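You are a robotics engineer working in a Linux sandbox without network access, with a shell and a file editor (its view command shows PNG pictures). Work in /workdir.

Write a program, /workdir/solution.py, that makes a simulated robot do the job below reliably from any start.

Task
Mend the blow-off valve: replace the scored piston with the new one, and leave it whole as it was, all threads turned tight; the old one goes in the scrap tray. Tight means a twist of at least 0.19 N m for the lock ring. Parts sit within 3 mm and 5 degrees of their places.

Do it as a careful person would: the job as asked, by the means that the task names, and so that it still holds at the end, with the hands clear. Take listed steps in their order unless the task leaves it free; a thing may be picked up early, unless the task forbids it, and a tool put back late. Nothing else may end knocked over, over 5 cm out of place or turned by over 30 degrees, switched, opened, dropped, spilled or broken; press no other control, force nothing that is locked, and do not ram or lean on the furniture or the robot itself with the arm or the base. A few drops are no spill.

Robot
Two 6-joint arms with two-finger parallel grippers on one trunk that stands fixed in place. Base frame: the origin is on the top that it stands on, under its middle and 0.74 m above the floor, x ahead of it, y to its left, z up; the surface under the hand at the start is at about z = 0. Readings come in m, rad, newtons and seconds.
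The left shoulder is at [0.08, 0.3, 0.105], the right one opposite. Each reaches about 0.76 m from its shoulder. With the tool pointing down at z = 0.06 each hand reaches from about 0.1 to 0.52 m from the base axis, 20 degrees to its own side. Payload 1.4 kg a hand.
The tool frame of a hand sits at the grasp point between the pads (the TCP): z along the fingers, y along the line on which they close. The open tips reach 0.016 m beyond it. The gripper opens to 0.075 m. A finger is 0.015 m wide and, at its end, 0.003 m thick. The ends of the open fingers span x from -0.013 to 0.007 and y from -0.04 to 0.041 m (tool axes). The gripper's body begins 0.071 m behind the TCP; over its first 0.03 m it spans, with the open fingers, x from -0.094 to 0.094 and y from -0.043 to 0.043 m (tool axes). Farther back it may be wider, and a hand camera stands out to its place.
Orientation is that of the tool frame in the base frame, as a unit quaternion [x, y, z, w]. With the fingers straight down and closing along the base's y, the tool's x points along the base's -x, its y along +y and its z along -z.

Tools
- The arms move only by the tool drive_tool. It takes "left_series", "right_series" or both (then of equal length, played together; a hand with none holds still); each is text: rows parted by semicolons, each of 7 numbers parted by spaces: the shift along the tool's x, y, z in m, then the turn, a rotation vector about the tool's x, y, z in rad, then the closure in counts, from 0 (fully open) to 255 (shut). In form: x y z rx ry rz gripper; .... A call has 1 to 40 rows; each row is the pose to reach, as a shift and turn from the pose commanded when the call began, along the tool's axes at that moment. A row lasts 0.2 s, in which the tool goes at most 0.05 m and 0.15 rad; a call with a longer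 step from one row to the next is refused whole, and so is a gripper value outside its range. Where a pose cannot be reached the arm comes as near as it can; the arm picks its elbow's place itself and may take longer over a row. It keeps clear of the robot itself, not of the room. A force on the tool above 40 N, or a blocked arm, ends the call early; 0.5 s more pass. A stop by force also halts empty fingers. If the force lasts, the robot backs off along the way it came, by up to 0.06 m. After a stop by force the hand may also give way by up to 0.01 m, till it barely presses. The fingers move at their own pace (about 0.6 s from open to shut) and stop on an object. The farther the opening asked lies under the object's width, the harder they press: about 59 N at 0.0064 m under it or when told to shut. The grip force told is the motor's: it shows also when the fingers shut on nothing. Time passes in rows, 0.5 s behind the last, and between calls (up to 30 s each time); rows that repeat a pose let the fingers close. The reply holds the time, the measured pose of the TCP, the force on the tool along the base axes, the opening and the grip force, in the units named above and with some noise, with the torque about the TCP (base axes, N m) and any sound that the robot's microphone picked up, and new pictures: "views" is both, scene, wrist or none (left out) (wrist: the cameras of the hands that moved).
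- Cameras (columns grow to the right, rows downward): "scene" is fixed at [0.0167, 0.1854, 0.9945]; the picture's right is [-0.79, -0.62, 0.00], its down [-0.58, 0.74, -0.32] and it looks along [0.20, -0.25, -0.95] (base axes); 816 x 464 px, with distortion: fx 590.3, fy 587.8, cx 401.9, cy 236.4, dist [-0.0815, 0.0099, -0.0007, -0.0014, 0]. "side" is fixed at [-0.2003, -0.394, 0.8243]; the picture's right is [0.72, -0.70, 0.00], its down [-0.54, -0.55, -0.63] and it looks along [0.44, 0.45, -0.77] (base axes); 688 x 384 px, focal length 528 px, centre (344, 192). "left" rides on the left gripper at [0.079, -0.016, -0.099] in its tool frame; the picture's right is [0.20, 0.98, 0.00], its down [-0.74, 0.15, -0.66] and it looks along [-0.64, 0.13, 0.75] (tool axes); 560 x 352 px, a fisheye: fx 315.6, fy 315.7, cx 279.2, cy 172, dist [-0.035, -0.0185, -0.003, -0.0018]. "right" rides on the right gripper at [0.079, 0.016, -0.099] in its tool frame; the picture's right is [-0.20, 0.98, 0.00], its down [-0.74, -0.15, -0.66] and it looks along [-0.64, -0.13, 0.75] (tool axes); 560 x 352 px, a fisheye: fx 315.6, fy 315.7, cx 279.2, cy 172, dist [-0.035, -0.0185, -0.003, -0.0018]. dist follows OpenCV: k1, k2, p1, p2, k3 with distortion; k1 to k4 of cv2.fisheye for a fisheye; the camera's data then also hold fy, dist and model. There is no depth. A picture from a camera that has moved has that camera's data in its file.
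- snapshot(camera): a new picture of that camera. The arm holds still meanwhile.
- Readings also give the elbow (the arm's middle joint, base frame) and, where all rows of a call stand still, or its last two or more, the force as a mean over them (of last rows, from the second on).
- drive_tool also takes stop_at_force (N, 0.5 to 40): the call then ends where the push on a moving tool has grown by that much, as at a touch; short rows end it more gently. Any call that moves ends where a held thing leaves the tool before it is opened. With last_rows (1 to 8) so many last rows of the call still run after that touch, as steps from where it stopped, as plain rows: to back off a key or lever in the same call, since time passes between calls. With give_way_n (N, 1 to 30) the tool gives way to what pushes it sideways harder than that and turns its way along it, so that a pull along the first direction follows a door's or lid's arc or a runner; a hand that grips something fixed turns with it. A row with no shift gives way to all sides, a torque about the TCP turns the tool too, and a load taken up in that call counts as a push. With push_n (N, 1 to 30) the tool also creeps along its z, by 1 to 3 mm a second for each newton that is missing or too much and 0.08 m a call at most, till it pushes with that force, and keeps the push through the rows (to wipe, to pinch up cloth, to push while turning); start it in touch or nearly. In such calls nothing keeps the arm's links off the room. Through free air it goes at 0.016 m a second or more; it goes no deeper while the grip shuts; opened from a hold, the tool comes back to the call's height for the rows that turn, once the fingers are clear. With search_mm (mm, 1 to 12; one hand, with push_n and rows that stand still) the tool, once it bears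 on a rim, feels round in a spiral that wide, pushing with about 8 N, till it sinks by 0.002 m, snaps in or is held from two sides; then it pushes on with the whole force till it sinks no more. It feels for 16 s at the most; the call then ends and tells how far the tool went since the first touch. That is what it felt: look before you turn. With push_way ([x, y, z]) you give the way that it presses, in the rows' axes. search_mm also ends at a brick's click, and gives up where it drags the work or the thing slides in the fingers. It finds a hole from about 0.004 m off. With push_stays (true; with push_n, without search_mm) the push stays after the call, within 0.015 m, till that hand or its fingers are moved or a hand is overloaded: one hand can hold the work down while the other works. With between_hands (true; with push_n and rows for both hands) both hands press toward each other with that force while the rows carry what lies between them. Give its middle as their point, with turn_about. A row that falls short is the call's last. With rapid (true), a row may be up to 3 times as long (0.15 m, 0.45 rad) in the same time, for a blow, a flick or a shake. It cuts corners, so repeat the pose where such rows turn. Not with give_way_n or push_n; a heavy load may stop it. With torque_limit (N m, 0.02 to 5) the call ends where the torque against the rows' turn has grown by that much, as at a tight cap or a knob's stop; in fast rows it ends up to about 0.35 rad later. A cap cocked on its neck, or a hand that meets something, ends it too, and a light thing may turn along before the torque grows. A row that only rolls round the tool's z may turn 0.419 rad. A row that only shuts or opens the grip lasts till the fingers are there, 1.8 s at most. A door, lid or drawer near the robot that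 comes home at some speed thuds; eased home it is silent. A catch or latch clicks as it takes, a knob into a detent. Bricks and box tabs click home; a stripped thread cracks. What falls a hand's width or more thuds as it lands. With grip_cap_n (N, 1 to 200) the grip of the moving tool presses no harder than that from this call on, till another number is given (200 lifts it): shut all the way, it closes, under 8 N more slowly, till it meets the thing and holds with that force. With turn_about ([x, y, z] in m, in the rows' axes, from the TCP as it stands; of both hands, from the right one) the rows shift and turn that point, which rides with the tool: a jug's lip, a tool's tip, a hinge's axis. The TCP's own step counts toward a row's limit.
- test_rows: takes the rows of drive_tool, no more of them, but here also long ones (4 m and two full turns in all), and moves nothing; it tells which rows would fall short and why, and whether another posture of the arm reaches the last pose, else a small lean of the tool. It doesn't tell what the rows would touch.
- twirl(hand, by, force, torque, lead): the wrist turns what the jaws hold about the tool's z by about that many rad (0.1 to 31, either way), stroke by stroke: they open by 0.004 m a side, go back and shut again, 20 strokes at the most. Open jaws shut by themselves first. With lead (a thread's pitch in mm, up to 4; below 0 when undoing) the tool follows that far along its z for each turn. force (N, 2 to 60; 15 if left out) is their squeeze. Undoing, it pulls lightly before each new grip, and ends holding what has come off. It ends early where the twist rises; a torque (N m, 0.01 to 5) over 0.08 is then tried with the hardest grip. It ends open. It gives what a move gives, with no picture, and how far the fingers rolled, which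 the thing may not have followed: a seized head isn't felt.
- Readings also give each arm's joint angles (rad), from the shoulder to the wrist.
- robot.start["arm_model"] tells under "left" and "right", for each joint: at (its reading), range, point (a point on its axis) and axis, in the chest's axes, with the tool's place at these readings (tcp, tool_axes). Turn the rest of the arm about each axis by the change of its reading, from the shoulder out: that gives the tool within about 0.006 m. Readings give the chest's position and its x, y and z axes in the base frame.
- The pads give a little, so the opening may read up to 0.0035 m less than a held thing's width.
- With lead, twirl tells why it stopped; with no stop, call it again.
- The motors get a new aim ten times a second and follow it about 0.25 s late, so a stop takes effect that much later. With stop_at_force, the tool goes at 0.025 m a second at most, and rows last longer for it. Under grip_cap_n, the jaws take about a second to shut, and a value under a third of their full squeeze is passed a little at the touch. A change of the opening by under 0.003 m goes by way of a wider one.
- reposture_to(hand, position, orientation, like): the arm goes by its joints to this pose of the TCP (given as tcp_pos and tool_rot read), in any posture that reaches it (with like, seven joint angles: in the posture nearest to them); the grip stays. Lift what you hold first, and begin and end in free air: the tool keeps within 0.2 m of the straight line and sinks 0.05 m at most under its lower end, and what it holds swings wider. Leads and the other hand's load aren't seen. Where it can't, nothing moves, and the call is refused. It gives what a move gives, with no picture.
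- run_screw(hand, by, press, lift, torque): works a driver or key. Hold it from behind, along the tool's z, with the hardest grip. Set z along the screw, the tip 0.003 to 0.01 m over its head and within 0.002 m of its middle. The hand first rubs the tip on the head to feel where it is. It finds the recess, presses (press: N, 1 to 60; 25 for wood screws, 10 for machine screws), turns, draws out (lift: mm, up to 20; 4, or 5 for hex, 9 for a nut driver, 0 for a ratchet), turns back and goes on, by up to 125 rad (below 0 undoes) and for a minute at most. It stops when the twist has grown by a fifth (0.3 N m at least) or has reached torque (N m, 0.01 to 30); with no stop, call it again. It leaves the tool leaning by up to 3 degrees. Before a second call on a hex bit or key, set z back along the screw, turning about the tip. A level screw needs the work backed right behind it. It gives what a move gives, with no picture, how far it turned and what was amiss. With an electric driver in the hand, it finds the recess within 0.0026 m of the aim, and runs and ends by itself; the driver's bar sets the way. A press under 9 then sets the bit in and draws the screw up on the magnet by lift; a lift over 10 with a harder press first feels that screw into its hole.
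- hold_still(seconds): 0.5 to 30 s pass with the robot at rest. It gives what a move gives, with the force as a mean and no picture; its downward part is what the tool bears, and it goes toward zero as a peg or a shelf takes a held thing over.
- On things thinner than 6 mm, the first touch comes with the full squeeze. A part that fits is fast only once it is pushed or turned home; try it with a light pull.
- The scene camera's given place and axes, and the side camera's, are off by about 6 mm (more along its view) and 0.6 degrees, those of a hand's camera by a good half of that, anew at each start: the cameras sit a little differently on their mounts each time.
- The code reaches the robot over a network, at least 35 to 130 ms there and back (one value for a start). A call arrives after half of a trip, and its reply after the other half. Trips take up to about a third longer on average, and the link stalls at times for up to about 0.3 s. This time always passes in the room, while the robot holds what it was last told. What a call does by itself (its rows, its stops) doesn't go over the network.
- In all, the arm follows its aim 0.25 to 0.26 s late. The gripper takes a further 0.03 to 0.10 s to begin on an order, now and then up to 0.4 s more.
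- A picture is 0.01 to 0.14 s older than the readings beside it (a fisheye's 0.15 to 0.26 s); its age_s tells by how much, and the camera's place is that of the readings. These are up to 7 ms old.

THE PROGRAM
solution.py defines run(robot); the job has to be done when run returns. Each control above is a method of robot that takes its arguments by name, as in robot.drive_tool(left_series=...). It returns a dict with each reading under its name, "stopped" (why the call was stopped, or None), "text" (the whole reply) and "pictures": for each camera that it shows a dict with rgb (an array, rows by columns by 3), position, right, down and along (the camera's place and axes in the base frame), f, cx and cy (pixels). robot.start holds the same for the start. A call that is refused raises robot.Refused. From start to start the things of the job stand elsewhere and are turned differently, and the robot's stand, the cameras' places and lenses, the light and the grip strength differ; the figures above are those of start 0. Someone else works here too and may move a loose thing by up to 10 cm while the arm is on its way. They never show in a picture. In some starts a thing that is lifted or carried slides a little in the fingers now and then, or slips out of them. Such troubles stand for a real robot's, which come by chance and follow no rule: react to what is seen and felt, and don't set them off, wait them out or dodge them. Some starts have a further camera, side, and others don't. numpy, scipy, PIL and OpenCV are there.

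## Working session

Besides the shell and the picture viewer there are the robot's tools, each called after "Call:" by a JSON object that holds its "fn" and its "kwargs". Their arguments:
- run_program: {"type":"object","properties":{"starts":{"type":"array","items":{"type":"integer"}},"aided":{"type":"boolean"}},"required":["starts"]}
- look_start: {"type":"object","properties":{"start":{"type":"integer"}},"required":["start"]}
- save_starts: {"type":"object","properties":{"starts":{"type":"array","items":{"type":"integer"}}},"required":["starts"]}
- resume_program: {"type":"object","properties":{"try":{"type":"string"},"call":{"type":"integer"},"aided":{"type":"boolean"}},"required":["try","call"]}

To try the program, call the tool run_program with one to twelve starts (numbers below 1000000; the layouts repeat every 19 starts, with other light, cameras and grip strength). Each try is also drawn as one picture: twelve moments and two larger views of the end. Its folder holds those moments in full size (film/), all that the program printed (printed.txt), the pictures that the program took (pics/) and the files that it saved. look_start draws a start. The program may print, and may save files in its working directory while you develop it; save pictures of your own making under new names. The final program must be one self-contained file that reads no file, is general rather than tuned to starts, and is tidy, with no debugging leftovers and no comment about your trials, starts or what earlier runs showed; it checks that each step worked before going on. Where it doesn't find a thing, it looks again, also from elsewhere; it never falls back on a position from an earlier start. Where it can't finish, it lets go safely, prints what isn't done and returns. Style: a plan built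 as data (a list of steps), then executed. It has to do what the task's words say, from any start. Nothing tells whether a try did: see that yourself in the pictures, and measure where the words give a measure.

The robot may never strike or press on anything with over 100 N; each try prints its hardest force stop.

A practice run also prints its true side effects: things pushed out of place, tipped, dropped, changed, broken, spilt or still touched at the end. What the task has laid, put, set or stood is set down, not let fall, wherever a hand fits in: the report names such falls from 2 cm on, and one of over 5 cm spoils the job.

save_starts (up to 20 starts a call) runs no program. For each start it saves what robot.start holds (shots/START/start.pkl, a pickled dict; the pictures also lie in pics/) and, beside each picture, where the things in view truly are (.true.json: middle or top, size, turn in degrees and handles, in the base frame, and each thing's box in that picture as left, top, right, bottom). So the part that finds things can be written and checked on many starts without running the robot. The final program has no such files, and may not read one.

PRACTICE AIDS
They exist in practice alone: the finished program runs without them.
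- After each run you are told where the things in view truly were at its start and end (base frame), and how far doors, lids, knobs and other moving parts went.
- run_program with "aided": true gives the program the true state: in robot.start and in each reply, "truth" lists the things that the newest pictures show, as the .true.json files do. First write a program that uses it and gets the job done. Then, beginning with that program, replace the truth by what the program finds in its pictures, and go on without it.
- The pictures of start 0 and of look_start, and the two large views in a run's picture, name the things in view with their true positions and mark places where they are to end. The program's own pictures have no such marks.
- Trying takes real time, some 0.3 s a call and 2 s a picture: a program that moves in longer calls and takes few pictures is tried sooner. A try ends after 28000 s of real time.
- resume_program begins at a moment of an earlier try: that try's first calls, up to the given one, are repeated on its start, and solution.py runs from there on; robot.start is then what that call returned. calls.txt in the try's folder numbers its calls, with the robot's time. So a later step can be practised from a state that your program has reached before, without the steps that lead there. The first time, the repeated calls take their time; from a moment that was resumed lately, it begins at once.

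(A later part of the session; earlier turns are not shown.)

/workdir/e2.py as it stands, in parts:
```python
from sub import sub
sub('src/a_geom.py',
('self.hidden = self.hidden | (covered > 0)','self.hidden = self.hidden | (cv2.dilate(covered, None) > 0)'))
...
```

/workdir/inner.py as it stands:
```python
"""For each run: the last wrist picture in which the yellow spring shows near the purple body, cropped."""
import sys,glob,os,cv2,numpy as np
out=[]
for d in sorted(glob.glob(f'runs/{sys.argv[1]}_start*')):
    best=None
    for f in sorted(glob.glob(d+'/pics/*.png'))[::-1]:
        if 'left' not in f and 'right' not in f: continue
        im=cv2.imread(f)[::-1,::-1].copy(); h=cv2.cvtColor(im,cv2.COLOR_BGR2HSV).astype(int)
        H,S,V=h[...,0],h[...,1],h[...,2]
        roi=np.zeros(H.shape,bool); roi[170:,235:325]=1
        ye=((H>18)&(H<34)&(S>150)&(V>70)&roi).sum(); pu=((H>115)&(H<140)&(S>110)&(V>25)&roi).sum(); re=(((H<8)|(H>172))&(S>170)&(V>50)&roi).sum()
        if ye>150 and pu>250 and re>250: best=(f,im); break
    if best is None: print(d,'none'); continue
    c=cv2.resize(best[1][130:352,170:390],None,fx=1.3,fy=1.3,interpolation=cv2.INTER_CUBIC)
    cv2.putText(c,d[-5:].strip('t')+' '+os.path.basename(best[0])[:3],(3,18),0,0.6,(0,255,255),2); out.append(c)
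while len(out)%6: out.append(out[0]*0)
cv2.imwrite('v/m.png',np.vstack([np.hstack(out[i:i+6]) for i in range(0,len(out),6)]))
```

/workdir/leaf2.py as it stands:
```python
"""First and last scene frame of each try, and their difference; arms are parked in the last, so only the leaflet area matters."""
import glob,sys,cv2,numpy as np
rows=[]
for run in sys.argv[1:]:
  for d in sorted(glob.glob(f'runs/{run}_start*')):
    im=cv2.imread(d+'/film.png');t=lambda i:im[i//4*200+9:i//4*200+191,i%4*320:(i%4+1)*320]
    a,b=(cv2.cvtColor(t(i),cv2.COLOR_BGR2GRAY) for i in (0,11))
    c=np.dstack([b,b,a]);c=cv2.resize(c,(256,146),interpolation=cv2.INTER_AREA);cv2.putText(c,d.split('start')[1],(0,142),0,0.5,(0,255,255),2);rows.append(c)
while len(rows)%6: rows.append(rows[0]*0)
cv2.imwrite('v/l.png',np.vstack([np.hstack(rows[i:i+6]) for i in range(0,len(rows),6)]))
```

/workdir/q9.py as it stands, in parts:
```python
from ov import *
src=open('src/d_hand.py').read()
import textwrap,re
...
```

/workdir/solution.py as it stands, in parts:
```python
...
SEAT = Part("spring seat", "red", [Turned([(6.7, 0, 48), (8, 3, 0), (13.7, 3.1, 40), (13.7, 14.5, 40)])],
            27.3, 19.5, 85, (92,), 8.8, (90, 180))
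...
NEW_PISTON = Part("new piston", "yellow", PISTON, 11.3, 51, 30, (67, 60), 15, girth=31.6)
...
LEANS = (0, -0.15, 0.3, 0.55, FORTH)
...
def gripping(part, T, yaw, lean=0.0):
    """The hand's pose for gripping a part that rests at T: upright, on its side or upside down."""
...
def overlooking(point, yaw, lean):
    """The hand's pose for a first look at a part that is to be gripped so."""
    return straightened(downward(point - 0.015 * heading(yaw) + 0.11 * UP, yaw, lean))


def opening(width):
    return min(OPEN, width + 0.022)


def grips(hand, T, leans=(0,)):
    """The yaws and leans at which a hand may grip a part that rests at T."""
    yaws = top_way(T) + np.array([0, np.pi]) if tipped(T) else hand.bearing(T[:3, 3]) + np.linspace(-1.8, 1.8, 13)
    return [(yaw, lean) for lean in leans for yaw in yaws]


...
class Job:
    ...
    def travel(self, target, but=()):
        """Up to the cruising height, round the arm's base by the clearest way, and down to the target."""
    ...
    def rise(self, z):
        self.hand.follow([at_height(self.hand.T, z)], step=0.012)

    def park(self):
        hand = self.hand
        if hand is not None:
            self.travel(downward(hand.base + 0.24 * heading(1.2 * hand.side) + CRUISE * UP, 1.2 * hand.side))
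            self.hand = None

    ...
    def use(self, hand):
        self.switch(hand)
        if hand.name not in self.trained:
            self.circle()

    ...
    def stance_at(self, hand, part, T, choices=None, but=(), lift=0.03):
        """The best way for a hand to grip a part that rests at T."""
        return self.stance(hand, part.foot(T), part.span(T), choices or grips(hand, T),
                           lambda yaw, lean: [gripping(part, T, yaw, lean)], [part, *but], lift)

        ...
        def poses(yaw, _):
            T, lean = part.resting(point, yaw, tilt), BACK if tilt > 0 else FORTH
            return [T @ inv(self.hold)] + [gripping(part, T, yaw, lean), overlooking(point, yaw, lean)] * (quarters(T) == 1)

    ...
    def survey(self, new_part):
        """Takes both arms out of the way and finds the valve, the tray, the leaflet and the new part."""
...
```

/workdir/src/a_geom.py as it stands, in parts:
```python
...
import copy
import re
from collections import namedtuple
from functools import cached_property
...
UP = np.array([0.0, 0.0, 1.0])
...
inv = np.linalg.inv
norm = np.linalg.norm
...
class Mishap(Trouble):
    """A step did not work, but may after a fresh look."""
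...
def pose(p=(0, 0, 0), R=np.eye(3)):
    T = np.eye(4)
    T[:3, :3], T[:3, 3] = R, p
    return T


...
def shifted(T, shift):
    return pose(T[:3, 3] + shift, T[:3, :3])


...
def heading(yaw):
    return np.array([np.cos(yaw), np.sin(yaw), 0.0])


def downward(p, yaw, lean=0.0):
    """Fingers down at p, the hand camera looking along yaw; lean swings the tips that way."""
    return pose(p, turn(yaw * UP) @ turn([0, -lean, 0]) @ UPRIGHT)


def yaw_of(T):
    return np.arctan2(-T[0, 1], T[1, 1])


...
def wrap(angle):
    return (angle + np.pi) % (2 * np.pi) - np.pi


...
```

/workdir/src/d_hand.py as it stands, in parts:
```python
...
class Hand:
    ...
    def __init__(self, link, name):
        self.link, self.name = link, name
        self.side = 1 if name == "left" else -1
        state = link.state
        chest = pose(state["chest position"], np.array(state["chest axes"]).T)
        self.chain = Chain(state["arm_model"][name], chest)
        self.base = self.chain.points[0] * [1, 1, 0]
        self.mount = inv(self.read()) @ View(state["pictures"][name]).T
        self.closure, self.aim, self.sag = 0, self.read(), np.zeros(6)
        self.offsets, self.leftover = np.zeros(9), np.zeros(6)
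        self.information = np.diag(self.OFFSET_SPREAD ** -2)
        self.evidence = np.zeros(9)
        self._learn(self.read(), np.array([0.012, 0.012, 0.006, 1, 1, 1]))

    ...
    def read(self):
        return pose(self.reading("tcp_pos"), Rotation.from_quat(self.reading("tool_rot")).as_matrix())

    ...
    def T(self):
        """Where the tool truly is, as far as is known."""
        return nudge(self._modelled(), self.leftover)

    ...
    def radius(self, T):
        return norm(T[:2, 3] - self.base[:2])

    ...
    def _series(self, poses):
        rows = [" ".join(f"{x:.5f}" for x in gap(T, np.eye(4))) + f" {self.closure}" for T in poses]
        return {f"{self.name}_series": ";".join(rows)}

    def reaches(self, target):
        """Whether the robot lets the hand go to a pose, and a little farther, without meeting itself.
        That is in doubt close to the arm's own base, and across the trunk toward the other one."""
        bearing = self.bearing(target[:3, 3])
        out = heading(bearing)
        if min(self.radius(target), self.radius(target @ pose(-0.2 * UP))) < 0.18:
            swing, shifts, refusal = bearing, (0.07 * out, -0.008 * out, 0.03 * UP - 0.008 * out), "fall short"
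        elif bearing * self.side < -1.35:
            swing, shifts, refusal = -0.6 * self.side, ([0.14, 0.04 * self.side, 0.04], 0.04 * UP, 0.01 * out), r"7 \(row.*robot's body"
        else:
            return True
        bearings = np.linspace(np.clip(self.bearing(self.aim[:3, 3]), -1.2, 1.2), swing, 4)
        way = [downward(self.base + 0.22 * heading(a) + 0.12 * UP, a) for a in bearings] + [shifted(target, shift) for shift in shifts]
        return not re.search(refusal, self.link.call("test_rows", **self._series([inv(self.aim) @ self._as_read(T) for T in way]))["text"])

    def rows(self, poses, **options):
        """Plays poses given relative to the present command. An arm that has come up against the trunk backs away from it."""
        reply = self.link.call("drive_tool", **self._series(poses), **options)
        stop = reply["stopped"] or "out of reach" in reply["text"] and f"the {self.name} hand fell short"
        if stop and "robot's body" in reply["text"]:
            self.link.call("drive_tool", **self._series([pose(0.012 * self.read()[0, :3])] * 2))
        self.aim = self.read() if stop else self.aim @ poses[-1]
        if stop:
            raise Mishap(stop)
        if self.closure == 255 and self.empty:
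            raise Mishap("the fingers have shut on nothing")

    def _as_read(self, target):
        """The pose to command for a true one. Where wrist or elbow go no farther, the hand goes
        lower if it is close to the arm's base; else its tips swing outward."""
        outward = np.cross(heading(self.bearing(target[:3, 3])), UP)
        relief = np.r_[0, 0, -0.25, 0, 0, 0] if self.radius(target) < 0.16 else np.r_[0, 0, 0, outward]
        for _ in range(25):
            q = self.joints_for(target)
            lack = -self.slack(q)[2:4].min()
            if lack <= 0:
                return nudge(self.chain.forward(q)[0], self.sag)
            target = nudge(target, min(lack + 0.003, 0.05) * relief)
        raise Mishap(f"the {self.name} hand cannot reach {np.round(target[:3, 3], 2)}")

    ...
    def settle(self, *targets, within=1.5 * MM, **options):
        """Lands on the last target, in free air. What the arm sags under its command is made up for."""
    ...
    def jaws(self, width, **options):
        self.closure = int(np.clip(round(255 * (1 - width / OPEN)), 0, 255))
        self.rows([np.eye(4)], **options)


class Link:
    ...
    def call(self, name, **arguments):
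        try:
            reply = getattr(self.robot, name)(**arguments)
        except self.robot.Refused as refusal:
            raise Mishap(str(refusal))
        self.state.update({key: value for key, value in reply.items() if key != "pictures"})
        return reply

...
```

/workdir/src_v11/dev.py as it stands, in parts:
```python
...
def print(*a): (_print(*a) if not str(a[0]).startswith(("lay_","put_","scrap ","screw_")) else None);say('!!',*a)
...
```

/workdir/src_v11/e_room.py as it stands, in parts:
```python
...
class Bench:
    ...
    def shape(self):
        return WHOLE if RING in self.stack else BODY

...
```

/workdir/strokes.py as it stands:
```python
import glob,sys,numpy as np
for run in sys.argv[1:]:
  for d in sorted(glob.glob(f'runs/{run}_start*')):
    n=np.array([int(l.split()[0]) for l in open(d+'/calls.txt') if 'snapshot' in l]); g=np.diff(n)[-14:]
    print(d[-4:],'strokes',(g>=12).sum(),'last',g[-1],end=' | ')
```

```bash
cd /workdir; python3 - <<'EOF'
def sub(f,a,b):
    s=open(f).read();assert s.count(a)==1,(f,a,s.count(a));open(f,'w').write(s.replace(a,b))
s=open('src/d_hand.py').read()
i=s.index('    def reaches(self');k=s.index('    def _as_read(self')
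s=s[:i]+'''    def reaches(self, target):
        """Whether the robot lets the hand go to a pose, a little nearer its base and up, without meeting itself."""
        if any(norm((target - T)[:2, 3]) < 0.035 and abs(wrap(yaw_of(target) - yaw_of(T))) < 0.7 for T in self.blocked):
            return False
        if min(self.radius(target), self.radius(target @ pose(-0.2 * UP))) > 0.18:
            return True
        bearing = self.bearing(target[:3, 3])
        way = [downward(self.base + 0.22 * heading(a) + 0.12 * UP, a) for a in np.linspace(self.bearing(self.aim[:3, 3]), bearing, 4)]
        way += [shifted(target, out * heading(bearing) + z * UP) for out, z in ((0.07, 0), (-0.008, 0), (-0.008, 0.03))]
        return "fall short" not in self.link.call("test_rows", **self._series([inv(self.aim) @ self._as_read(T) for T in way]))["text"]

    def rows(self, poses, **options):
        """Plays poses given relative to the present command. Where the arm would meet the robot, it notes the place and backs away."""
        reply = self.link.call("drive_tool", **self._series(poses), **options)
        stop = reply["stopped"] or "out of reach" in reply["text"] and f"the {self.name} hand fell short"
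        if stop and "would meet" in reply["text"]:
            self.blocked.append(self.T)
            self.link.call("drive_tool", **self._series([pose([0.012, 0, 0.012] @ self.read()[:3, :3])] * 2))
        self.aim = self.read() if stop else self.aim @ poses[-1]
        if stop:
            raise Mishap(stop)
        if self.closure == 255 and self.empty:
            raise Mishap("the fingers have shut on nothing")

'''+s[k:]
open('src/d_hand.py','w').write(s)
sub('src/d_hand.py','''        self.closure, self.aim, self.sag = 0, self.read(), np.zeros(6)
''','''        self.closure, self.aim, self.sag, self.blocked = 0, self.read(), np.zeros(6), []
''')
sub('src/a_geom.py','import re\n','')
EOF
sh fin.sh; python3 und.py solution.py; cp solution.py final_v6.py; diff final_v5.py final_v6.py | grep -c '^[<>]'
cat > exp23.py <<'EOF'

def run(robot):
    j = Job(robot); j.survey(NEW_PISTON); b = j.bench
    for h, ps in zip(j.hands, ([(.04, -.1), (-.01, -.12), (.1, -.15)], [(.06, .13), (.02, .14), (.05, .11)])):
        for p in ps:
            p = np.r_[p, 0]; log = []
            for g in j.hands: g.blocked.clear()
            for k in range(6):
                s, g = max(((j.stance_at(g, SEAT, pose(p), grips(g, pose(p), LEANS)), g) for g in j.hands), key=lambda o: o[0].score * (1.3 if o[1] is h else 1))
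                log.append('%s %.2f y%.1f l%.1f' % (g.name[0], *s))
                try:
                    j.use(g); j.travel(overlooking(p, s.yaw, s.lean)); g.jaws(opening(SEAT.width)); g.settle(gripping(SEAT, pose(p), s.yaw, s.lean), step=.012); j.rise(g.T[2, 3] + .025)
                    log.append('OK'); break
                except Mishap as m: log.append('short;')
                finally: j.park()
            print(p[:2], *log)
EOF
cat final_v6.py exp23.py > solution.py
```

```text
set()
15
```

Call:
{"fn": "run_program", "kwargs": {"starts": [1,3080], "aided": true}}

```text
start 1: the program ran to its end; ended at 468 s after 278 calls; force stops 0; side effects: none; picture: runs/056_start1/film.png
truly, at the start (base frame, m): new piston middle [0.161, 0.202, 0.027], turned 36.0 degrees; valve dome middle [0.165, 0.08, 0.088], turned -90.0 degrees; lock ring middle [0.165, 0.08, 0.062], turned -90.0 degrees; scrap top [0.15, -0.11, 0.004], turned -90.0 degrees; leaflet middle [0.405, 0.095, 0.133], turned -95.0 degrees; aerosol can middle [0.58, -0.48, 0.098], turned -76.0 degrees; scrap tray middle [0.15, -0.11, 0.015], turned -90.0 degrees; sealed tub middle [0.58, 0.63, 0.025], turned -104.0 degrees
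truly, at the end (base frame, m): new piston middle [0.161, 0.202, 0.027], turned 36.0 degrees; valve dome middle [0.165, 0.08, 0.088], turned -90.0 degrees; lock ring middle [0.165, 0.08, 0.062], turned -90.0 degrees; scrap top [0.15, -0.11, 0.004], turned -90.0 degrees; aerosol can middle [0.58, -0.48, 0.098], turned -76.0 degrees; scrap tray middle [0.15, -0.11, 0.015], turned -90.0 degrees
[ 0.04 -0.1 ] l 0.70 y-0.4 l0.0 OK
[-0.01 -0.12] l 0.91 y-2.6 l0.0 short; l 0.76 y-0.5 l0.0 OK
[ 0.1  -0.15] l -0.30 y-3.0 l0.0 short; l -0.30 y-3.0 l0.0 short; l -0.30 y-3.0 l0.0 short; l -0.30 y-3.0 l0.0 short; l -0.30 y-3.0 l0.0 short; l -0.30 y-3.0 l0.0 short;
[0.06 0.13] r 0.72 y2.2 l0.3 OK
[0.02 0.14] r 0.94 y2.3 l0.0 OK
[0.05 0.11] r 0.92 y2.2 l0.0 OK

start 3080: the program ran to its end; ended at 424 s after 291 calls; force stops 0; side effects: none; picture: runs/056_start3080/film.png
truly, at the start (base frame, m): new piston middle [0.199, 0.097, 0.027], turned -77.0 degrees; valve dome middle [0.215, -0.02, 0.088], turned -90.0 degrees; lock ring middle [0.215, -0.02, 0.062], turned -90.0 degrees; scrap top [0.2, -0.21, 0.004], turned -90.0 degrees; scrap tray middle [0.2, -0.21, 0.015], turned -90.0 degrees; leaflet middle [0.412, 0.019, 0.133], turned -89.0 degrees; aerosol can middle [0.63, -0.58, 0.098], turned -76.0 degrees
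truly, at the end (base frame, m): new piston middle [0.199, 0.097, 0.027], turned -77.0 degrees; valve dome middle [0.215, -0.02, 0.088], turned -90.0 degrees; lock ring middle [0.215, -0.02, 0.062], turned -90.0 degrees; scrap top [0.2, -0.21, 0.004], turned -90.0 degrees; scrap tray middle [0.2, -0.21, 0.015], turned -90.0 degrees
[ 0.04 -0.1 ] l 0.82 y-0.4 l0.0 OK
[-0.01 -0.12] l 0.91 y-2.6 l0.0 short; l 0.76 y-0.5 l0.0 OK
[ 0.1  -0.15] l 0.68 y0.0 l0.0 short; l 0.64 y-3.3 l0.0 short; r 0.72 y1.9 l0.0 OK
[0.06 0.13] r 0.88 y2.8 l0.0 OK
[0.02 0.14] r 0.94 y2.3 l0.0 short; r 0.85 y3.2 l0.0 OK
[0.05 0.11] r 0.92 y2.2 l0.0 OK
```

```bash
cd /workdir; cp final_v6.py solution.py; rm -rf src_v11; cp -r src src_v11; diff final_v4.py final_v6.py | head -150
```

```text
10c10
< from itertools import islice
---
> from itertools import islice, product
13a14,16
> from scipy.sparse import coo_matrix
> from scipy.sparse.csgraph import dijkstra
> from scipy.spatial import KDTree
766c769
<         self.closure, self.aim, self.sag = 0, self.read(), np.zeros(6)
---
>         self.closure, self.aim, self.sag, self.blocked = 0, self.read(), np.zeros(6), []
829a833,840
>     def polar(self, T):
>         """A pose as a place round the arm's base: radius, bearing and the hand's roll against that bearing."""
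>         bearing = self.bearing(T[:3, 3])
>         return np.array([self.radius(T), bearing, wrap(yaw_of(T) - bearing)])
> 
>     def upright_at(self, places, height):
>         return [downward(self.base + radius * heading(bearing) + height * UP, bearing + roll) for radius, bearing, roll in places]
> 
831c842
<         """Points on the outside of the hand at some poses, and of the motor that stands out from its wrist."""
---
>         """For each pose, points on the outside of the hand and of the motor that stands out from its wrist."""
838c849
<         points = [carry(T, np.array(fingers + body + wrist + camera) * MM) for T in poses]
---
>         shell, points = np.array(fingers + body + wrist + camera) * MM, []
842,843c853,854
<             points.append(joint + 0.07 * outward / norm(outward) + 0.035 * BALL)
<         return np.vstack(points)
---
>             points.append(np.vstack([carry(T, shell), joint + 0.07 * outward / norm(outward) + 0.035 * BALL]))
>         return np.array(points)
884a896,897
>         if any(norm((target - T)[:2, 3]) < 0.035 and abs(wrap(yaw_of(target) - yaw_of(T))) < 0.7 for T in self.blocked):
>             return False
893c906
<         """Plays poses given relative to the present command."""
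---
>         """Plays poses given relative to the present command. Where the arm would meet the robot, it notes the place and backs away."""
895a909,911
>         if stop and "would meet" in reply["text"]:
>             self.blocked.append(self.T)
>             self.link.call("drive_tool", **self._series([pose([0.012, 0, 0.012] @ self.read()[:3, :3])] * 2))
965a982,984
> ROOM = 0.02                 # what the hand should have to spare on all sides
> 
> 
985a1005
>     MAST_LEAN = 25 * DEG
1042c1062,1063
<         blocks = [post((0, 0), 0.055, 0.08), post((0, 0), 0.04, 0.6)] + [post(base, 0.045, 0.15) for base in self.bases]
---
>         mast = Block(pose(0.1 * UP, turn([0, -self.MAST_LEAN, 0])) @ pose(0.3 * UP), (0, 0, 0.3), 0.033)
>         blocks = [post((0, 0), 0.055, 0.08), mast] + [post(base, 0.045, 0.15) for base in self.bases]
1074a1096,1100
>     def crowding(self, hulls, but=()):
>         """How near each hull comes to each obstacle: 0 where there is room enough, 1 at a touch, more beyond."""
>         room = np.array([block.distance(hulls).min(1) for block in self.obstacles(but)]).T
>         return np.maximum(1 - room / ROOM, 0) ** 2
> 
1078a1105,1106
> CLOSE_IN = 0.17             # the hand swings round its arm's base no nearer than this
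> STRIDE = np.array([0.03, 0.1, 0.14])            # a step of a way, in radius, bearing and roll
1125a1154,1174
> def arc(a, b, limit):
>     """The way between two places round an arm's base that swings round within a radius."""
>     corners = [a, np.r_[np.clip(a[0], CLOSE_IN, limit), a[1:]], np.r_[np.clip(b[0], CLOSE_IN, limit), b[1:]], b]
>     return [a] + [p + (q - p) * t for p, q in zip(corners, corners[1:])
>                   for t in np.linspace(0, 1, 1 + int(np.ceil(abs((q - p) / STRIDE).max())))[1:]]
> 
> 
> def detour(a, b, crowding):
>     """The shortest way between two such places through a lattice, where a crowded stretch counts as a long one."""
>     low, high = np.min([a, b, [CLOSE_IN, a[1], -1]], 0), np.max([a, b, [0.35, a[1], 1]], 0)
>     places = np.array([a, b, *product(*map(np.arange, low, high + 1e-3, STRIDE))])
>     toll = 1 + 100 * np.concatenate([crowding(some).sum(1) for some in np.array_split(places, 20)]) + 3 * (places[:, 0] < CLOSE_IN)
>     i, j = KDTree(places / STRIDE).query_pairs(1.8, output_type="ndarray").T
>     lengths = (0.01 + norm((places[i] - places[j]) / STRIDE, axis=1)) * (toll[i] + toll[j])
>     _, onward = dijkstra(coo_matrix((lengths, (i, j)), [len(places)] * 2), directed=False, indices=1, return_predecessors=True)
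>     way = [0]
>     while way[-1] != 1:
>         way.append(onward[way[-1]])
>     return places[way]
> 
> 
1137c1186
<         """Up to the cruising height, round the arm's base by the clearest arc, and down to the target."""
---
>         """Up to the cruising height, round the arm's base by the clearest way, and down to the target."""
1138a1188,1194
>         a, b = hand.polar(straightened(hand.T)), hand.polar(target)
> 
>         def crowding(places):
>             return self.bench.crowding(hand.hull(hand.upright_at(places, height), hand.width), but)
> 
>         def risk(way):
>             return crowding(way).max(0).sum()
1140,1153c1196,1199
<         def polar(T):
<             bearing = hand.bearing(T[:3, 3])
<             return np.array([hand.radius(T), bearing, wrap(yaw_of(T) - bearing)])
< 
<         def arc(limit):
<             a, b = polar(straightened(hand.T)), polar(target)
<             corners = [a, np.r_[np.clip(a[0], 0.17, limit), a[1:]], np.r_[np.clip(b[0], 0.17, limit), b[1:]], b]
<             steps = [p + (q - p) * t for p, q in zip(corners, corners[1:])
<                      for t in np.linspace(0, 1, 1 + int(np.ceil(abs((q - p) / [0.03, 0.1, 0.14]).max())))[1:]]
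<             return [downward(hand.base + r * heading(bearing) + height * UP, bearing + roll) for r, bearing, roll in [a, *steps]]
< 
<         path = max((arc(limit) for limit in (1, 0.32, 0.28, 0.24, 0.2)),
<                    key=lambda path: min(self.bench.clearance(hand.hull(path, hand.width), but), 0.02))
<         hand.settle(*path, target, within=0.004)
---
>         way = min((arc(a, b, limit) for limit in (1, 0.32, 0.28, 0.24, 0.2)), key=risk)
>         if risk(way) > risk([a, b]) + 0.1:
>             way = min(way, detour(a, b, crowding), key=risk)
>         hand.settle(*hand.upright_at(way, height), target, within=0.004)
1185c1231
<                 ease = min(1, room / 0.02, slack / 0.1)
---
>                 ease = min(1, room / ROOM, slack / 0.1)
1189c1235
<                     best = max(best, Stance(score if allowed else -1.0, yaw, lean))
---
>                     best = max(best, Stance(score if allowed else score / 100 - 1, yaw, lean))
1241c1287
<             view.hide(hand.hull([hand.T], hand.width))
---
>             view.hide(hand.hull([hand.T], hand.width)[0])
```

Call:
{"fn": "run_program", "kwargs": {"starts": [3091,3092,3093,3094,3095,3096,3097,3098,3099,3100,3101,3102]}}

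```text
start 3091: the program ran to its end; ended at 694 s after 428 calls; force stops 0; side effects: none; picture: runs/057_start3091/film.png
truly, at the start (base frame, m): new piston middle [0.102, -0.018, 0.027], turned -1.0 degrees; valve dome middle [0.215, 0.08, 0.088], turned -90.0 degrees; lock ring middle [0.215, 0.08, 0.062], turned -90.0 degrees; scrap top [0.2, -0.11, 0.004], turned -90.0 degrees; leaflet middle [0.469, 0.131, 0.133], turned -76.0 degrees; scrap tray middle [0.2, -0.11, 0.015], turned -90.0 degrees; aerosol can middle [0.63, -0.48, 0.098], turned -76.0 degrees
truly, at the end (base frame, m): new piston middle [0.215, 0.08, 0.057], turned 10.0 degrees; valve dome middle [0.215, 0.08, 0.088], turned -141.0 degrees; lock ring middle [0.215, 0.08, 0.062], turned -168.0 degrees; scored piston middle [0.202, -0.107, 0.031], turned -54.0 degrees; scrap top [0.2, -0.11, 0.004], turned -90.0 degrees
screw_on (lock ring): the lock ring is not where it should be
The lock ring is home, at a twist of 0.57 N m as read.
The valve is whole again with the new piston; the scored one is in the scrap tray.

start 3092: the program ran to its end; ended at 690 s after 430 calls; force stops 0; side effects: none; picture: runs/057_start3092/film.png
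truly, at the start (base frame, m): new piston middle [0.182, 0.112, 0.027], turned -13.0 degrees; valve dome middle [0.265, -0.02, 0.088], turned -90.0 degrees; lock ring middle [0.265, -0.02, 0.062], turned -90.0 degrees; scrap top [0.25, -0.21, 0.004], turned -90.0 degrees; leaflet middle [0.498, -0.154, 0.133], turned -80.0 degrees; scrap tray middle [0.25, -0.21, 0.015], turned -90.0 degrees; sealed tub middle [0.68, 0.53, 0.025], turned -104.0 degrees; aerosol can middle [0.68, -0.58, 0.098], turned -76.0 degrees
truly, at the end (base frame, m): new piston middle [0.265, -0.02, 0.057], turned -101.0 degrees; valve dome middle [0.265, -0.021, 0.088], turned -90.0 degrees; lock ring middle [0.265, -0.02, 0.062], turned -134.0 degrees; scored piston middle [0.251, -0.207, 0.031], turned -118.0 degrees; scrap top [0.25, -0.21, 0.004], turned -90.0 degrees; scrap tray middle [0.25, -0.21, 0.015], turned -90.0 degrees
The lock ring is home, at a twist of 0.78 N m as read.
The valve is whole again with the new piston; the scored one is in the scrap tray.

start 3093: the program ran to its end; ended at 728 s after 464 calls; force stops 0; side effects: none; picture: runs/057_start3093/film.png
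truly, at the start (base frame, m): new piston middle [0.158, 0.195, 0.027], turned 27.0 degrees; valve dome middle [0.215, 0.08, 0.088], turned -90.0 degrees; lock ring middle [0.215, 0.08, 0.062], turned -90.0 degrees; scrap top [0.2, -0.11, 0.004], turned -90.0 degrees; leaflet middle [0.478, 0.054, 0.133], turned -106.0 degrees; scrap tray middle [0.2, -0.11, 0.015], turned -90.0 degrees; aerosol can middle [0.63, -0.48, 0.098], turned -76.0 degrees; sealed tub middle [0.63, 0.63, 0.025], turned -104.0 degrees
truly, at the end (base frame, m): new piston middle [0.215, 0.08, 0.057], turned -16.0 degrees; valve dome middle [0.215, 0.081, 0.088], turned -89.0 degrees; lock ring middle [0.215, 0.08, 0.062], turned -134.0 degrees; scored piston middle [0.203, -0.107, 0.031], turned -71.0 degrees; scrap top [0.2, -0.11, 0.004], turned -90.0 degrees; scrap tray middle [0.2, -0.11, 0.015], turned -90.0 degrees
put_on (dome): the dome slid in the fingers
The lock ring is home, at a twist of 0.79 N m as read.
The valve is whole again with the new piston; the scored one is in the scrap tray.

start 3094: the program ran to its end; ended at 716 s after 434 calls; force stops 0; side effects: none; picture: runs/057_start3094/film.png
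truly, at the start (base frame, m): new piston middle [0.333, 0.179, 0.027], turned -119.0 degrees; valve dome middle [0.315, -0.07, 0.088], turned -90.0 degrees; lock ring middle [0.315, -0.07, 0.062], turned -90.0 degrees; scrap top [0.3, -0.26, 0.004], turned -90.0 degrees; scrap tray middle [0.3, -0.26, 0.015], turned -90.0 degrees; leaflet middle [0.56, -0.151, 0.133], turned -101.0 degrees; sealed tub middle [0.73, 0.48, 0.025], turned -104.0 degrees
truly, at the end (base frame, m): new piston middle [0.315, -0.071, 0.057], turned 108.0 degrees; piston spring middle [0.315, -0.07, 0.072], turned -140.0 degrees; spring seat middle [0.314, -0.07, 0.093], turned 14.0 degrees; valve dome middle [0.315, -0.07, 0.088], turned -90.0 degrees; lock ring middle [0.315, -0.07, 0.062], turned -141.0 degrees; scored piston middle [0.301, -0.26, 0.031], turned -122.0 degrees; scrap top [0.3, -0.26, 0.004], turned -90.0 degrees; scrap tray middle [0.3, -0.26, 0.015], turned -90.0 degrees
The lock ring is home, at a twist of 0.72 N m as read.
The valve is whole again with the new piston; the scored one is in the scrap tray.

start 3095: the program ran to its end; ended at 684 s after 408 calls; force stops 0; side effects: none; picture: runs/057_start3095/film.png
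truly, at the start (base frame, m): new piston middle [0.22, 0.021, 0.027], turned -80.0 degrees; valve dome middle [0.315, 0.08, 0.088], turned -90.0 degrees; lock ring middle [0.315, 0.08, 0.062], turned -90.0 degrees; scrap top [0.3, -0.11, 0.004], turned -90.0 degrees; scrap tray middle [0.3, -0.11, 0.015], turned -90.0 degrees; leaflet middle [0.58, 0.058, 0.133], turned -93.0 degrees; aerosol can middle [0.73, -0.48, 0.098], turned -76.0 degrees
truly, at the end (base frame, m): new piston middle [0.315, 0.08, 0.057], turned -60.0 degrees; valve dome middle [0.315, 0.08, 0.088], turned -90.0 degrees; lock ring middle [0.315, 0.08, 0.062], turned -138.0 degrees; scored piston middle [0.304, -0.106, 0.031], turned -23.0 degrees; scrap top [0.3, -0.11, 0.004], turned -90.0 degrees
The lock ring is home, at a twist of 0.95 N m as read.
The valve is whole again with the new piston; the scored one is in the scrap tray.

start 3096: the program ran to its end; ended at 640 s after 422 calls; force stops 0; side effects: none; picture: runs/057_start3096/film.png
truly, at the start (base frame, m): new piston middle [0.261, 0.246, 0.027], turned 80.0 degrees; valve dome middle [0.215, 0.13, 0.088], turned -90.0 degrees; lock ring middle [0.215, 0.13, 0.062], turned -90.0 degrees; scrap top [0.2, -0.06, 0.004], turned -90.0 degrees; leaflet middle [0.461, 0.195, 0.133], turned -80.0 degrees; aerosol can middle [0.63, -0.43, 0.098], turned -76.0 degrees; scrap tray middle [0.2, -0.06, 0.015], turned -90.0 degrees
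truly, at the end (base frame, m): new piston middle [0.215, 0.13, 0.057], turned 47.0 degrees; valve dome middle [0.215, 0.131, 0.088], turned -90.0 degrees; lock ring middle [0.215, 0.13, 0.062], turned -142.0 degrees; scored piston middle [0.202, -0.058, 0.031], turned -111.0 degrees; scrap top [0.2, -0.06, 0.004], turned -90.0 degrees
The lock ring is home, at a twist of 0.92 N m as read.
The valve is whole again with the new piston; the scored one is in the scrap tray.

start 3097: the program ran to its end; ended at 739 s after 436 calls; force stops 0; side effects: none; picture: runs/057_start3097/film.png
truly, at the start (base frame, m): new piston middle [0.289, 0.124, 0.027], turned 101.0 degrees; valve dome middle [0.215, -0.02, 0.088], turned -90.0 degrees; lock ring middle [0.215, -0.02, 0.062], turned -90.0 degrees; scrap top [0.2, -0.21, 0.004], turned -90.0 degrees; scrap tray middle [0.2, -0.21, 0.015], turned -90.0 degrees; leaflet middle [0.487, -0.004, 0.133], turned -99.0 degrees; sealed tub middle [0.63, 0.53, 0.025], turned -104.0 degrees; aerosol can middle [0.63, -0.58, 0.098], turned -76.0 degrees
truly, at the end (base frame, m): new piston middle [0.215, -0.02, 0.057], turned 74.0 degrees; piston spring middle [0.215, -0.02, 0.072], turned -117.0 degrees; spring seat middle [0.214, -0.021, 0.093], turned -91.0 degrees; valve dome middle [0.215, -0.021, 0.088], turned -90.0 degrees; lock ring middle [0.215, -0.02, 0.062], turned -128.0 degrees; scored piston middle [0.2, -0.207, 0.031], turned -118.0 degrees; scrap top [0.2, -0.21, 0.004], turned -90.0 degrees; scrap tray middle [0.2, -0.21, 0.015], turned -90.0 degrees
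put_on (spring): the spring is not where it should be
The lock ring is home, at a twist of 0.93 N m as read.
The valve is whole again with the new piston; the scored one is in the scrap tray.

start 3098: the program ran to its end; ended at 725 s after 432 calls; force stops 0; side effects: none; picture: runs/057_start3098/film.png
truly, at the start (base frame, m): new piston middle [0.161, 0.202, 0.027], turned 36.0 degrees; valve dome middle [0.165, 0.08, 0.088], turned -90.0 degrees; lock ring middle [0.165, 0.08, 0.062], turned -90.0 degrees; scrap top [0.15, -0.11, 0.004], turned -90.0 degrees; leaflet middle [0.405, 0.094, 0.133], turned -95.0 degrees; aerosol can middle [0.58, -0.48, 0.098], turned -76.0 degrees; scrap tray middle [0.15, -0.11, 0.015], turned -90.0 degrees; sealed tub middle [0.58, 0.63, 0.025], turned -104.0 degrees
truly, at the end (base frame, m): new piston middle [0.165, 0.081, 0.057], turned -19.0 degrees; valve dome middle [0.165, 0.08, 0.088], turned -108.0 degrees; lock ring middle [0.165, 0.08, 0.062], turned -153.0 degrees; scored piston middle [0.154, -0.109, 0.031], turned -69.0 degrees; scrap top [0.15, -0.11, 0.004], turned -90.0 degrees; scrap tray middle [0.15, -0.11, 0.015], turned -90.0 degrees; aerosol can middle [0.58, -0.48, 0.098], turned -76.0 degrees
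screw_on (lock ring): the lock ring is not where it should be
The lock ring is home, at a twist of 0.59 N m as read.
The valve is whole again with the new piston; the scored one is in the scrap tray.

start 3099: the program ran to its end; ended at 722 s after 435 calls; force stops 0; side effects: none; picture: runs/057_start3099/film.png
truly, at the start (base frame, m): new piston middle [0.199, 0.097, 0.027], turned -77.0 degrees; valve dome middle [0.215, -0.02, 0.088], turned -90.0 degrees; lock ring middle [0.215, -0.02, 0.062], turned -90.0 degrees; scrap top [0.2, -0.21, 0.004], turned -90.0 degrees; scrap tray middle [0.2, -0.21, 0.015], turned -90.0 degrees; leaflet middle [0.412, 0.019, 0.133], turned -89.0 degrees; sealed tub middle [0.63, 0.53, 0.025], turned -104.0 degrees; aerosol can middle [0.63, -0.58, 0.098], turned -76.0 degrees
truly, at the end (base frame, m): new piston middle [0.215, -0.02, 0.057], turned -86.0 degrees; valve dome middle [0.215, -0.021, 0.088], turned -88.0 degrees; lock ring middle [0.215, -0.02, 0.062], turned -129.0 degrees; scored piston middle [0.203, -0.208, 0.031], turned -118.0 degrees; scrap top [0.2, -0.21, 0.004], turned -90.0 degrees; scrap tray middle [0.2, -0.21, 0.015], turned -90.0 degrees
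The lock ring is home, at a twist of 0.69 N m as read.
The valve is whole again with the new piston; the scored one is in the scrap tray.

start 3100: the program ran to its end; ended at 742 s after 455 calls; force stops 0; side effects: none; picture: runs/057_start3100/film.png
truly, at the start (base frame, m): new piston middle [0.3, 0.238, 0.027], turned -85.0 degrees; valve dome middle [0.315, 0.03, 0.088], turned -90.0 degrees; lock ring middle [0.315, 0.03, 0.062], turned -90.0 degrees; scrap top [0.3, -0.16, 0.004], turned -90.0 degrees; scrap tray middle [0.3, -0.16, 0.015], turned -90.0 degrees; leaflet middle [0.529, 0.032, 0.133], turned -94.0 degrees; aerosol can middle [0.73, -0.53, 0.098], turned -76.0 degrees; sealed tub middle [0.73, 0.58, 0.025], turned -104.0 degrees
truly, at the end (base frame, m): new piston middle [0.315, 0.03, 0.057], turned -118.0 degrees; valve dome middle [0.315, 0.031, 0.088], turned -91.0 degrees; lock ring middle [0.315, 0.03, 0.062], turned -135.0 degrees; scored piston middle [0.3, -0.158, 0.031], turned -43.0 degrees; scrap top [0.3, -0.16, 0.004], turned -90.0 degrees; scrap tray middle [0.3, -0.16, 0.015], turned -90.0 degrees
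The lock ring is home, at a twist of 0.70 N m as read.
The valve is whole again with the new piston; the scored one is in the scrap tray.

start 3101: the program ran to its end; ended at 854 s after 627 calls; force stops 0; side effects: none; picture: runs/057_start3101/film.png
truly, at the start (base frame, m): new piston middle [0.23, 0.165, 0.027], turned -103.0 degrees; valve dome middle [0.265, 0.03, 0.088], turned -90.0 degrees; lock ring middle [0.265, 0.03, 0.062], turned -90.0 degrees; scrap top [0.25, -0.16, 0.004], turned -90.0 degrees; scrap tray middle [0.25, -0.16, 0.015], turned -90.0 degrees; leaflet middle [0.492, 0.149, 0.133], turned -76.0 degrees; aerosol can middle [0.68, -0.53, 0.098], turned -76.0 degrees
truly, at the end (base frame, m): new piston middle [0.265, 0.03, 0.057], turned -122.0 degrees; valve dome middle [0.265, 0.031, 0.088], turned -89.0 degrees; lock ring middle [0.265, 0.03, 0.062], turned -132.0 degrees; scored piston middle [0.254, -0.159, 0.031], turned -146.0 degrees; scrap top [0.25, -0.16, 0.004], turned -90.0 degrees; scrap tray middle [0.25, -0.16, 0.015], turned -90.0 degrees
put_on (new piston): the new piston is not where it should be
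put_on (spring seat): stopped in row 14 (left hand): the held thing left the tool; the commanded pose is now the measured one
The lock ring is home, at a twist of 0.57 N m as read.
The valve is whole again with the new piston; the scored one is in the scrap tray.

start 3102: the program ran to its end; ended at 700 s after 428 calls; force stops 0; side effects: none; picture: runs/057_start3102/film.png
truly, at the start (base frame, m): new piston middle [0.143, 0.118, 0.027], turned -168.0 degrees; valve dome middle [0.265, 0.13, 0.088], turned -90.0 degrees; lock ring middle [0.265, 0.13, 0.062], turned -90.0 degrees; scrap top [0.25, -0.06, 0.004], turned -90.0 degrees; leaflet middle [0.531, 0.139, 0.133], turned -88.0 degrees; scrap tray middle [0.25, -0.06, 0.015], turned -90.0 degrees; aerosol can middle [0.68, -0.43, 0.098], turned -76.0 degrees
truly, at the end (base frame, m): new piston middle [0.265, 0.13, 0.057], turned -166.0 degrees; valve dome middle [0.265, 0.13, 0.088], turned -91.0 degrees; lock ring middle [0.265, 0.13, 0.062], turned -141.0 degrees; scored piston middle [0.256, -0.056, 0.031], turned -112.0 degrees; scrap top [0.25, -0.06, 0.004], turned -90.0 degrees
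put_on (new piston): the new piston is not where it should be
The lock ring is home, at a twist of 0.84 N m as read.
The valve is whole again with the new piston; the scored one is in the scrap tray.
```

```bash
cd /workdir; python3 strokes.py 057; python3 inner.py 057; python3 leaf2.py 057; python3 -c "
import cv2,numpy as np
a,b=cv2.imread('v/l.png'),cv2.imread('v/m.png');b=cv2.resize(b,(a.shape[1],b.shape[0]*a.shape[1]//b.shape[1]));cv2.imwrite('v/both.png',np.vstack([a,b]))"
```

```text
3091 strokes 7 last 15 | 3092 strokes 7 last 15 | 3093 strokes 7 last 16 | 3094 strokes 7 last 16 | 3095 strokes 7 last 15 | 3096 strokes 7 last 17 | 3097 strokes 7 last 13 | 3098 strokes 7 last 15 | 3099 strokes 7 last 15 | 3100 strokes 7 last 15 | 3101 strokes 7 last 15 | 3102 strokes 7 last 13 | 
```

View /workdir/v/both.png

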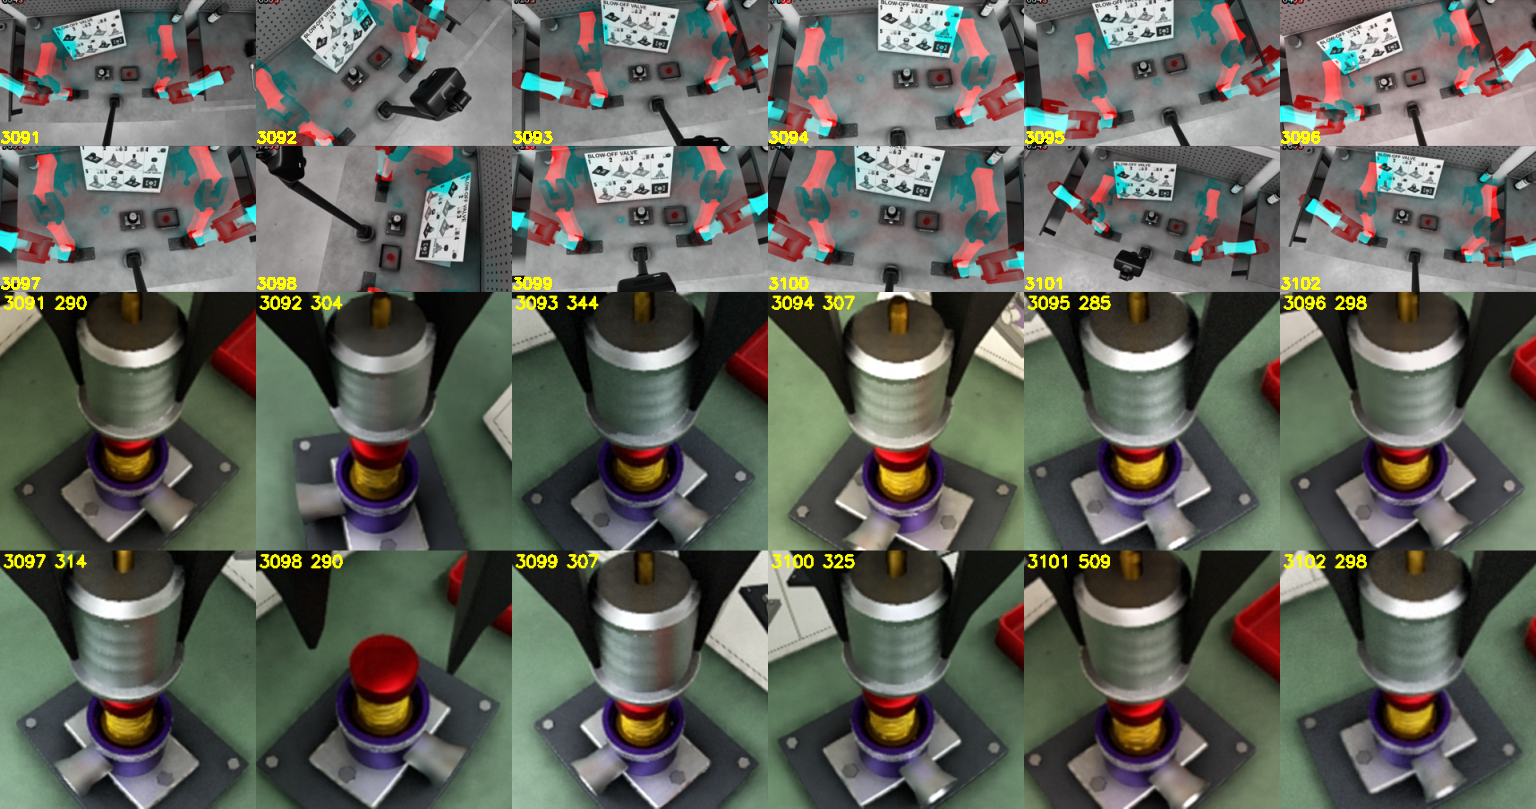

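```bash
cd /workdir; python3 - <<'EOF'
import cv2,glob,numpy as np
out=[]
for n in 3091,3098,3095:
    f=[p for p in sorted(glob.glob(f'runs/057_start{n}/pics/*.png')) if 'left' in p or 'right' in p]
    for p in f[6],f[-1]:
        c=cv2.resize(cv2.imread(p)[::-1,::-1][110:352,170:390],None,fx=1.3,fy=1.3,interpolation=cv2.INTER_CUBIC);cv2.putText(c,f'{n} '+p[-13:-4],(3,18),0,.6,(0,255,255),2);out.append(c)
cv2.imwrite('v/m.png',np.hstack(out))
EOF
```

```text
(no output)
```

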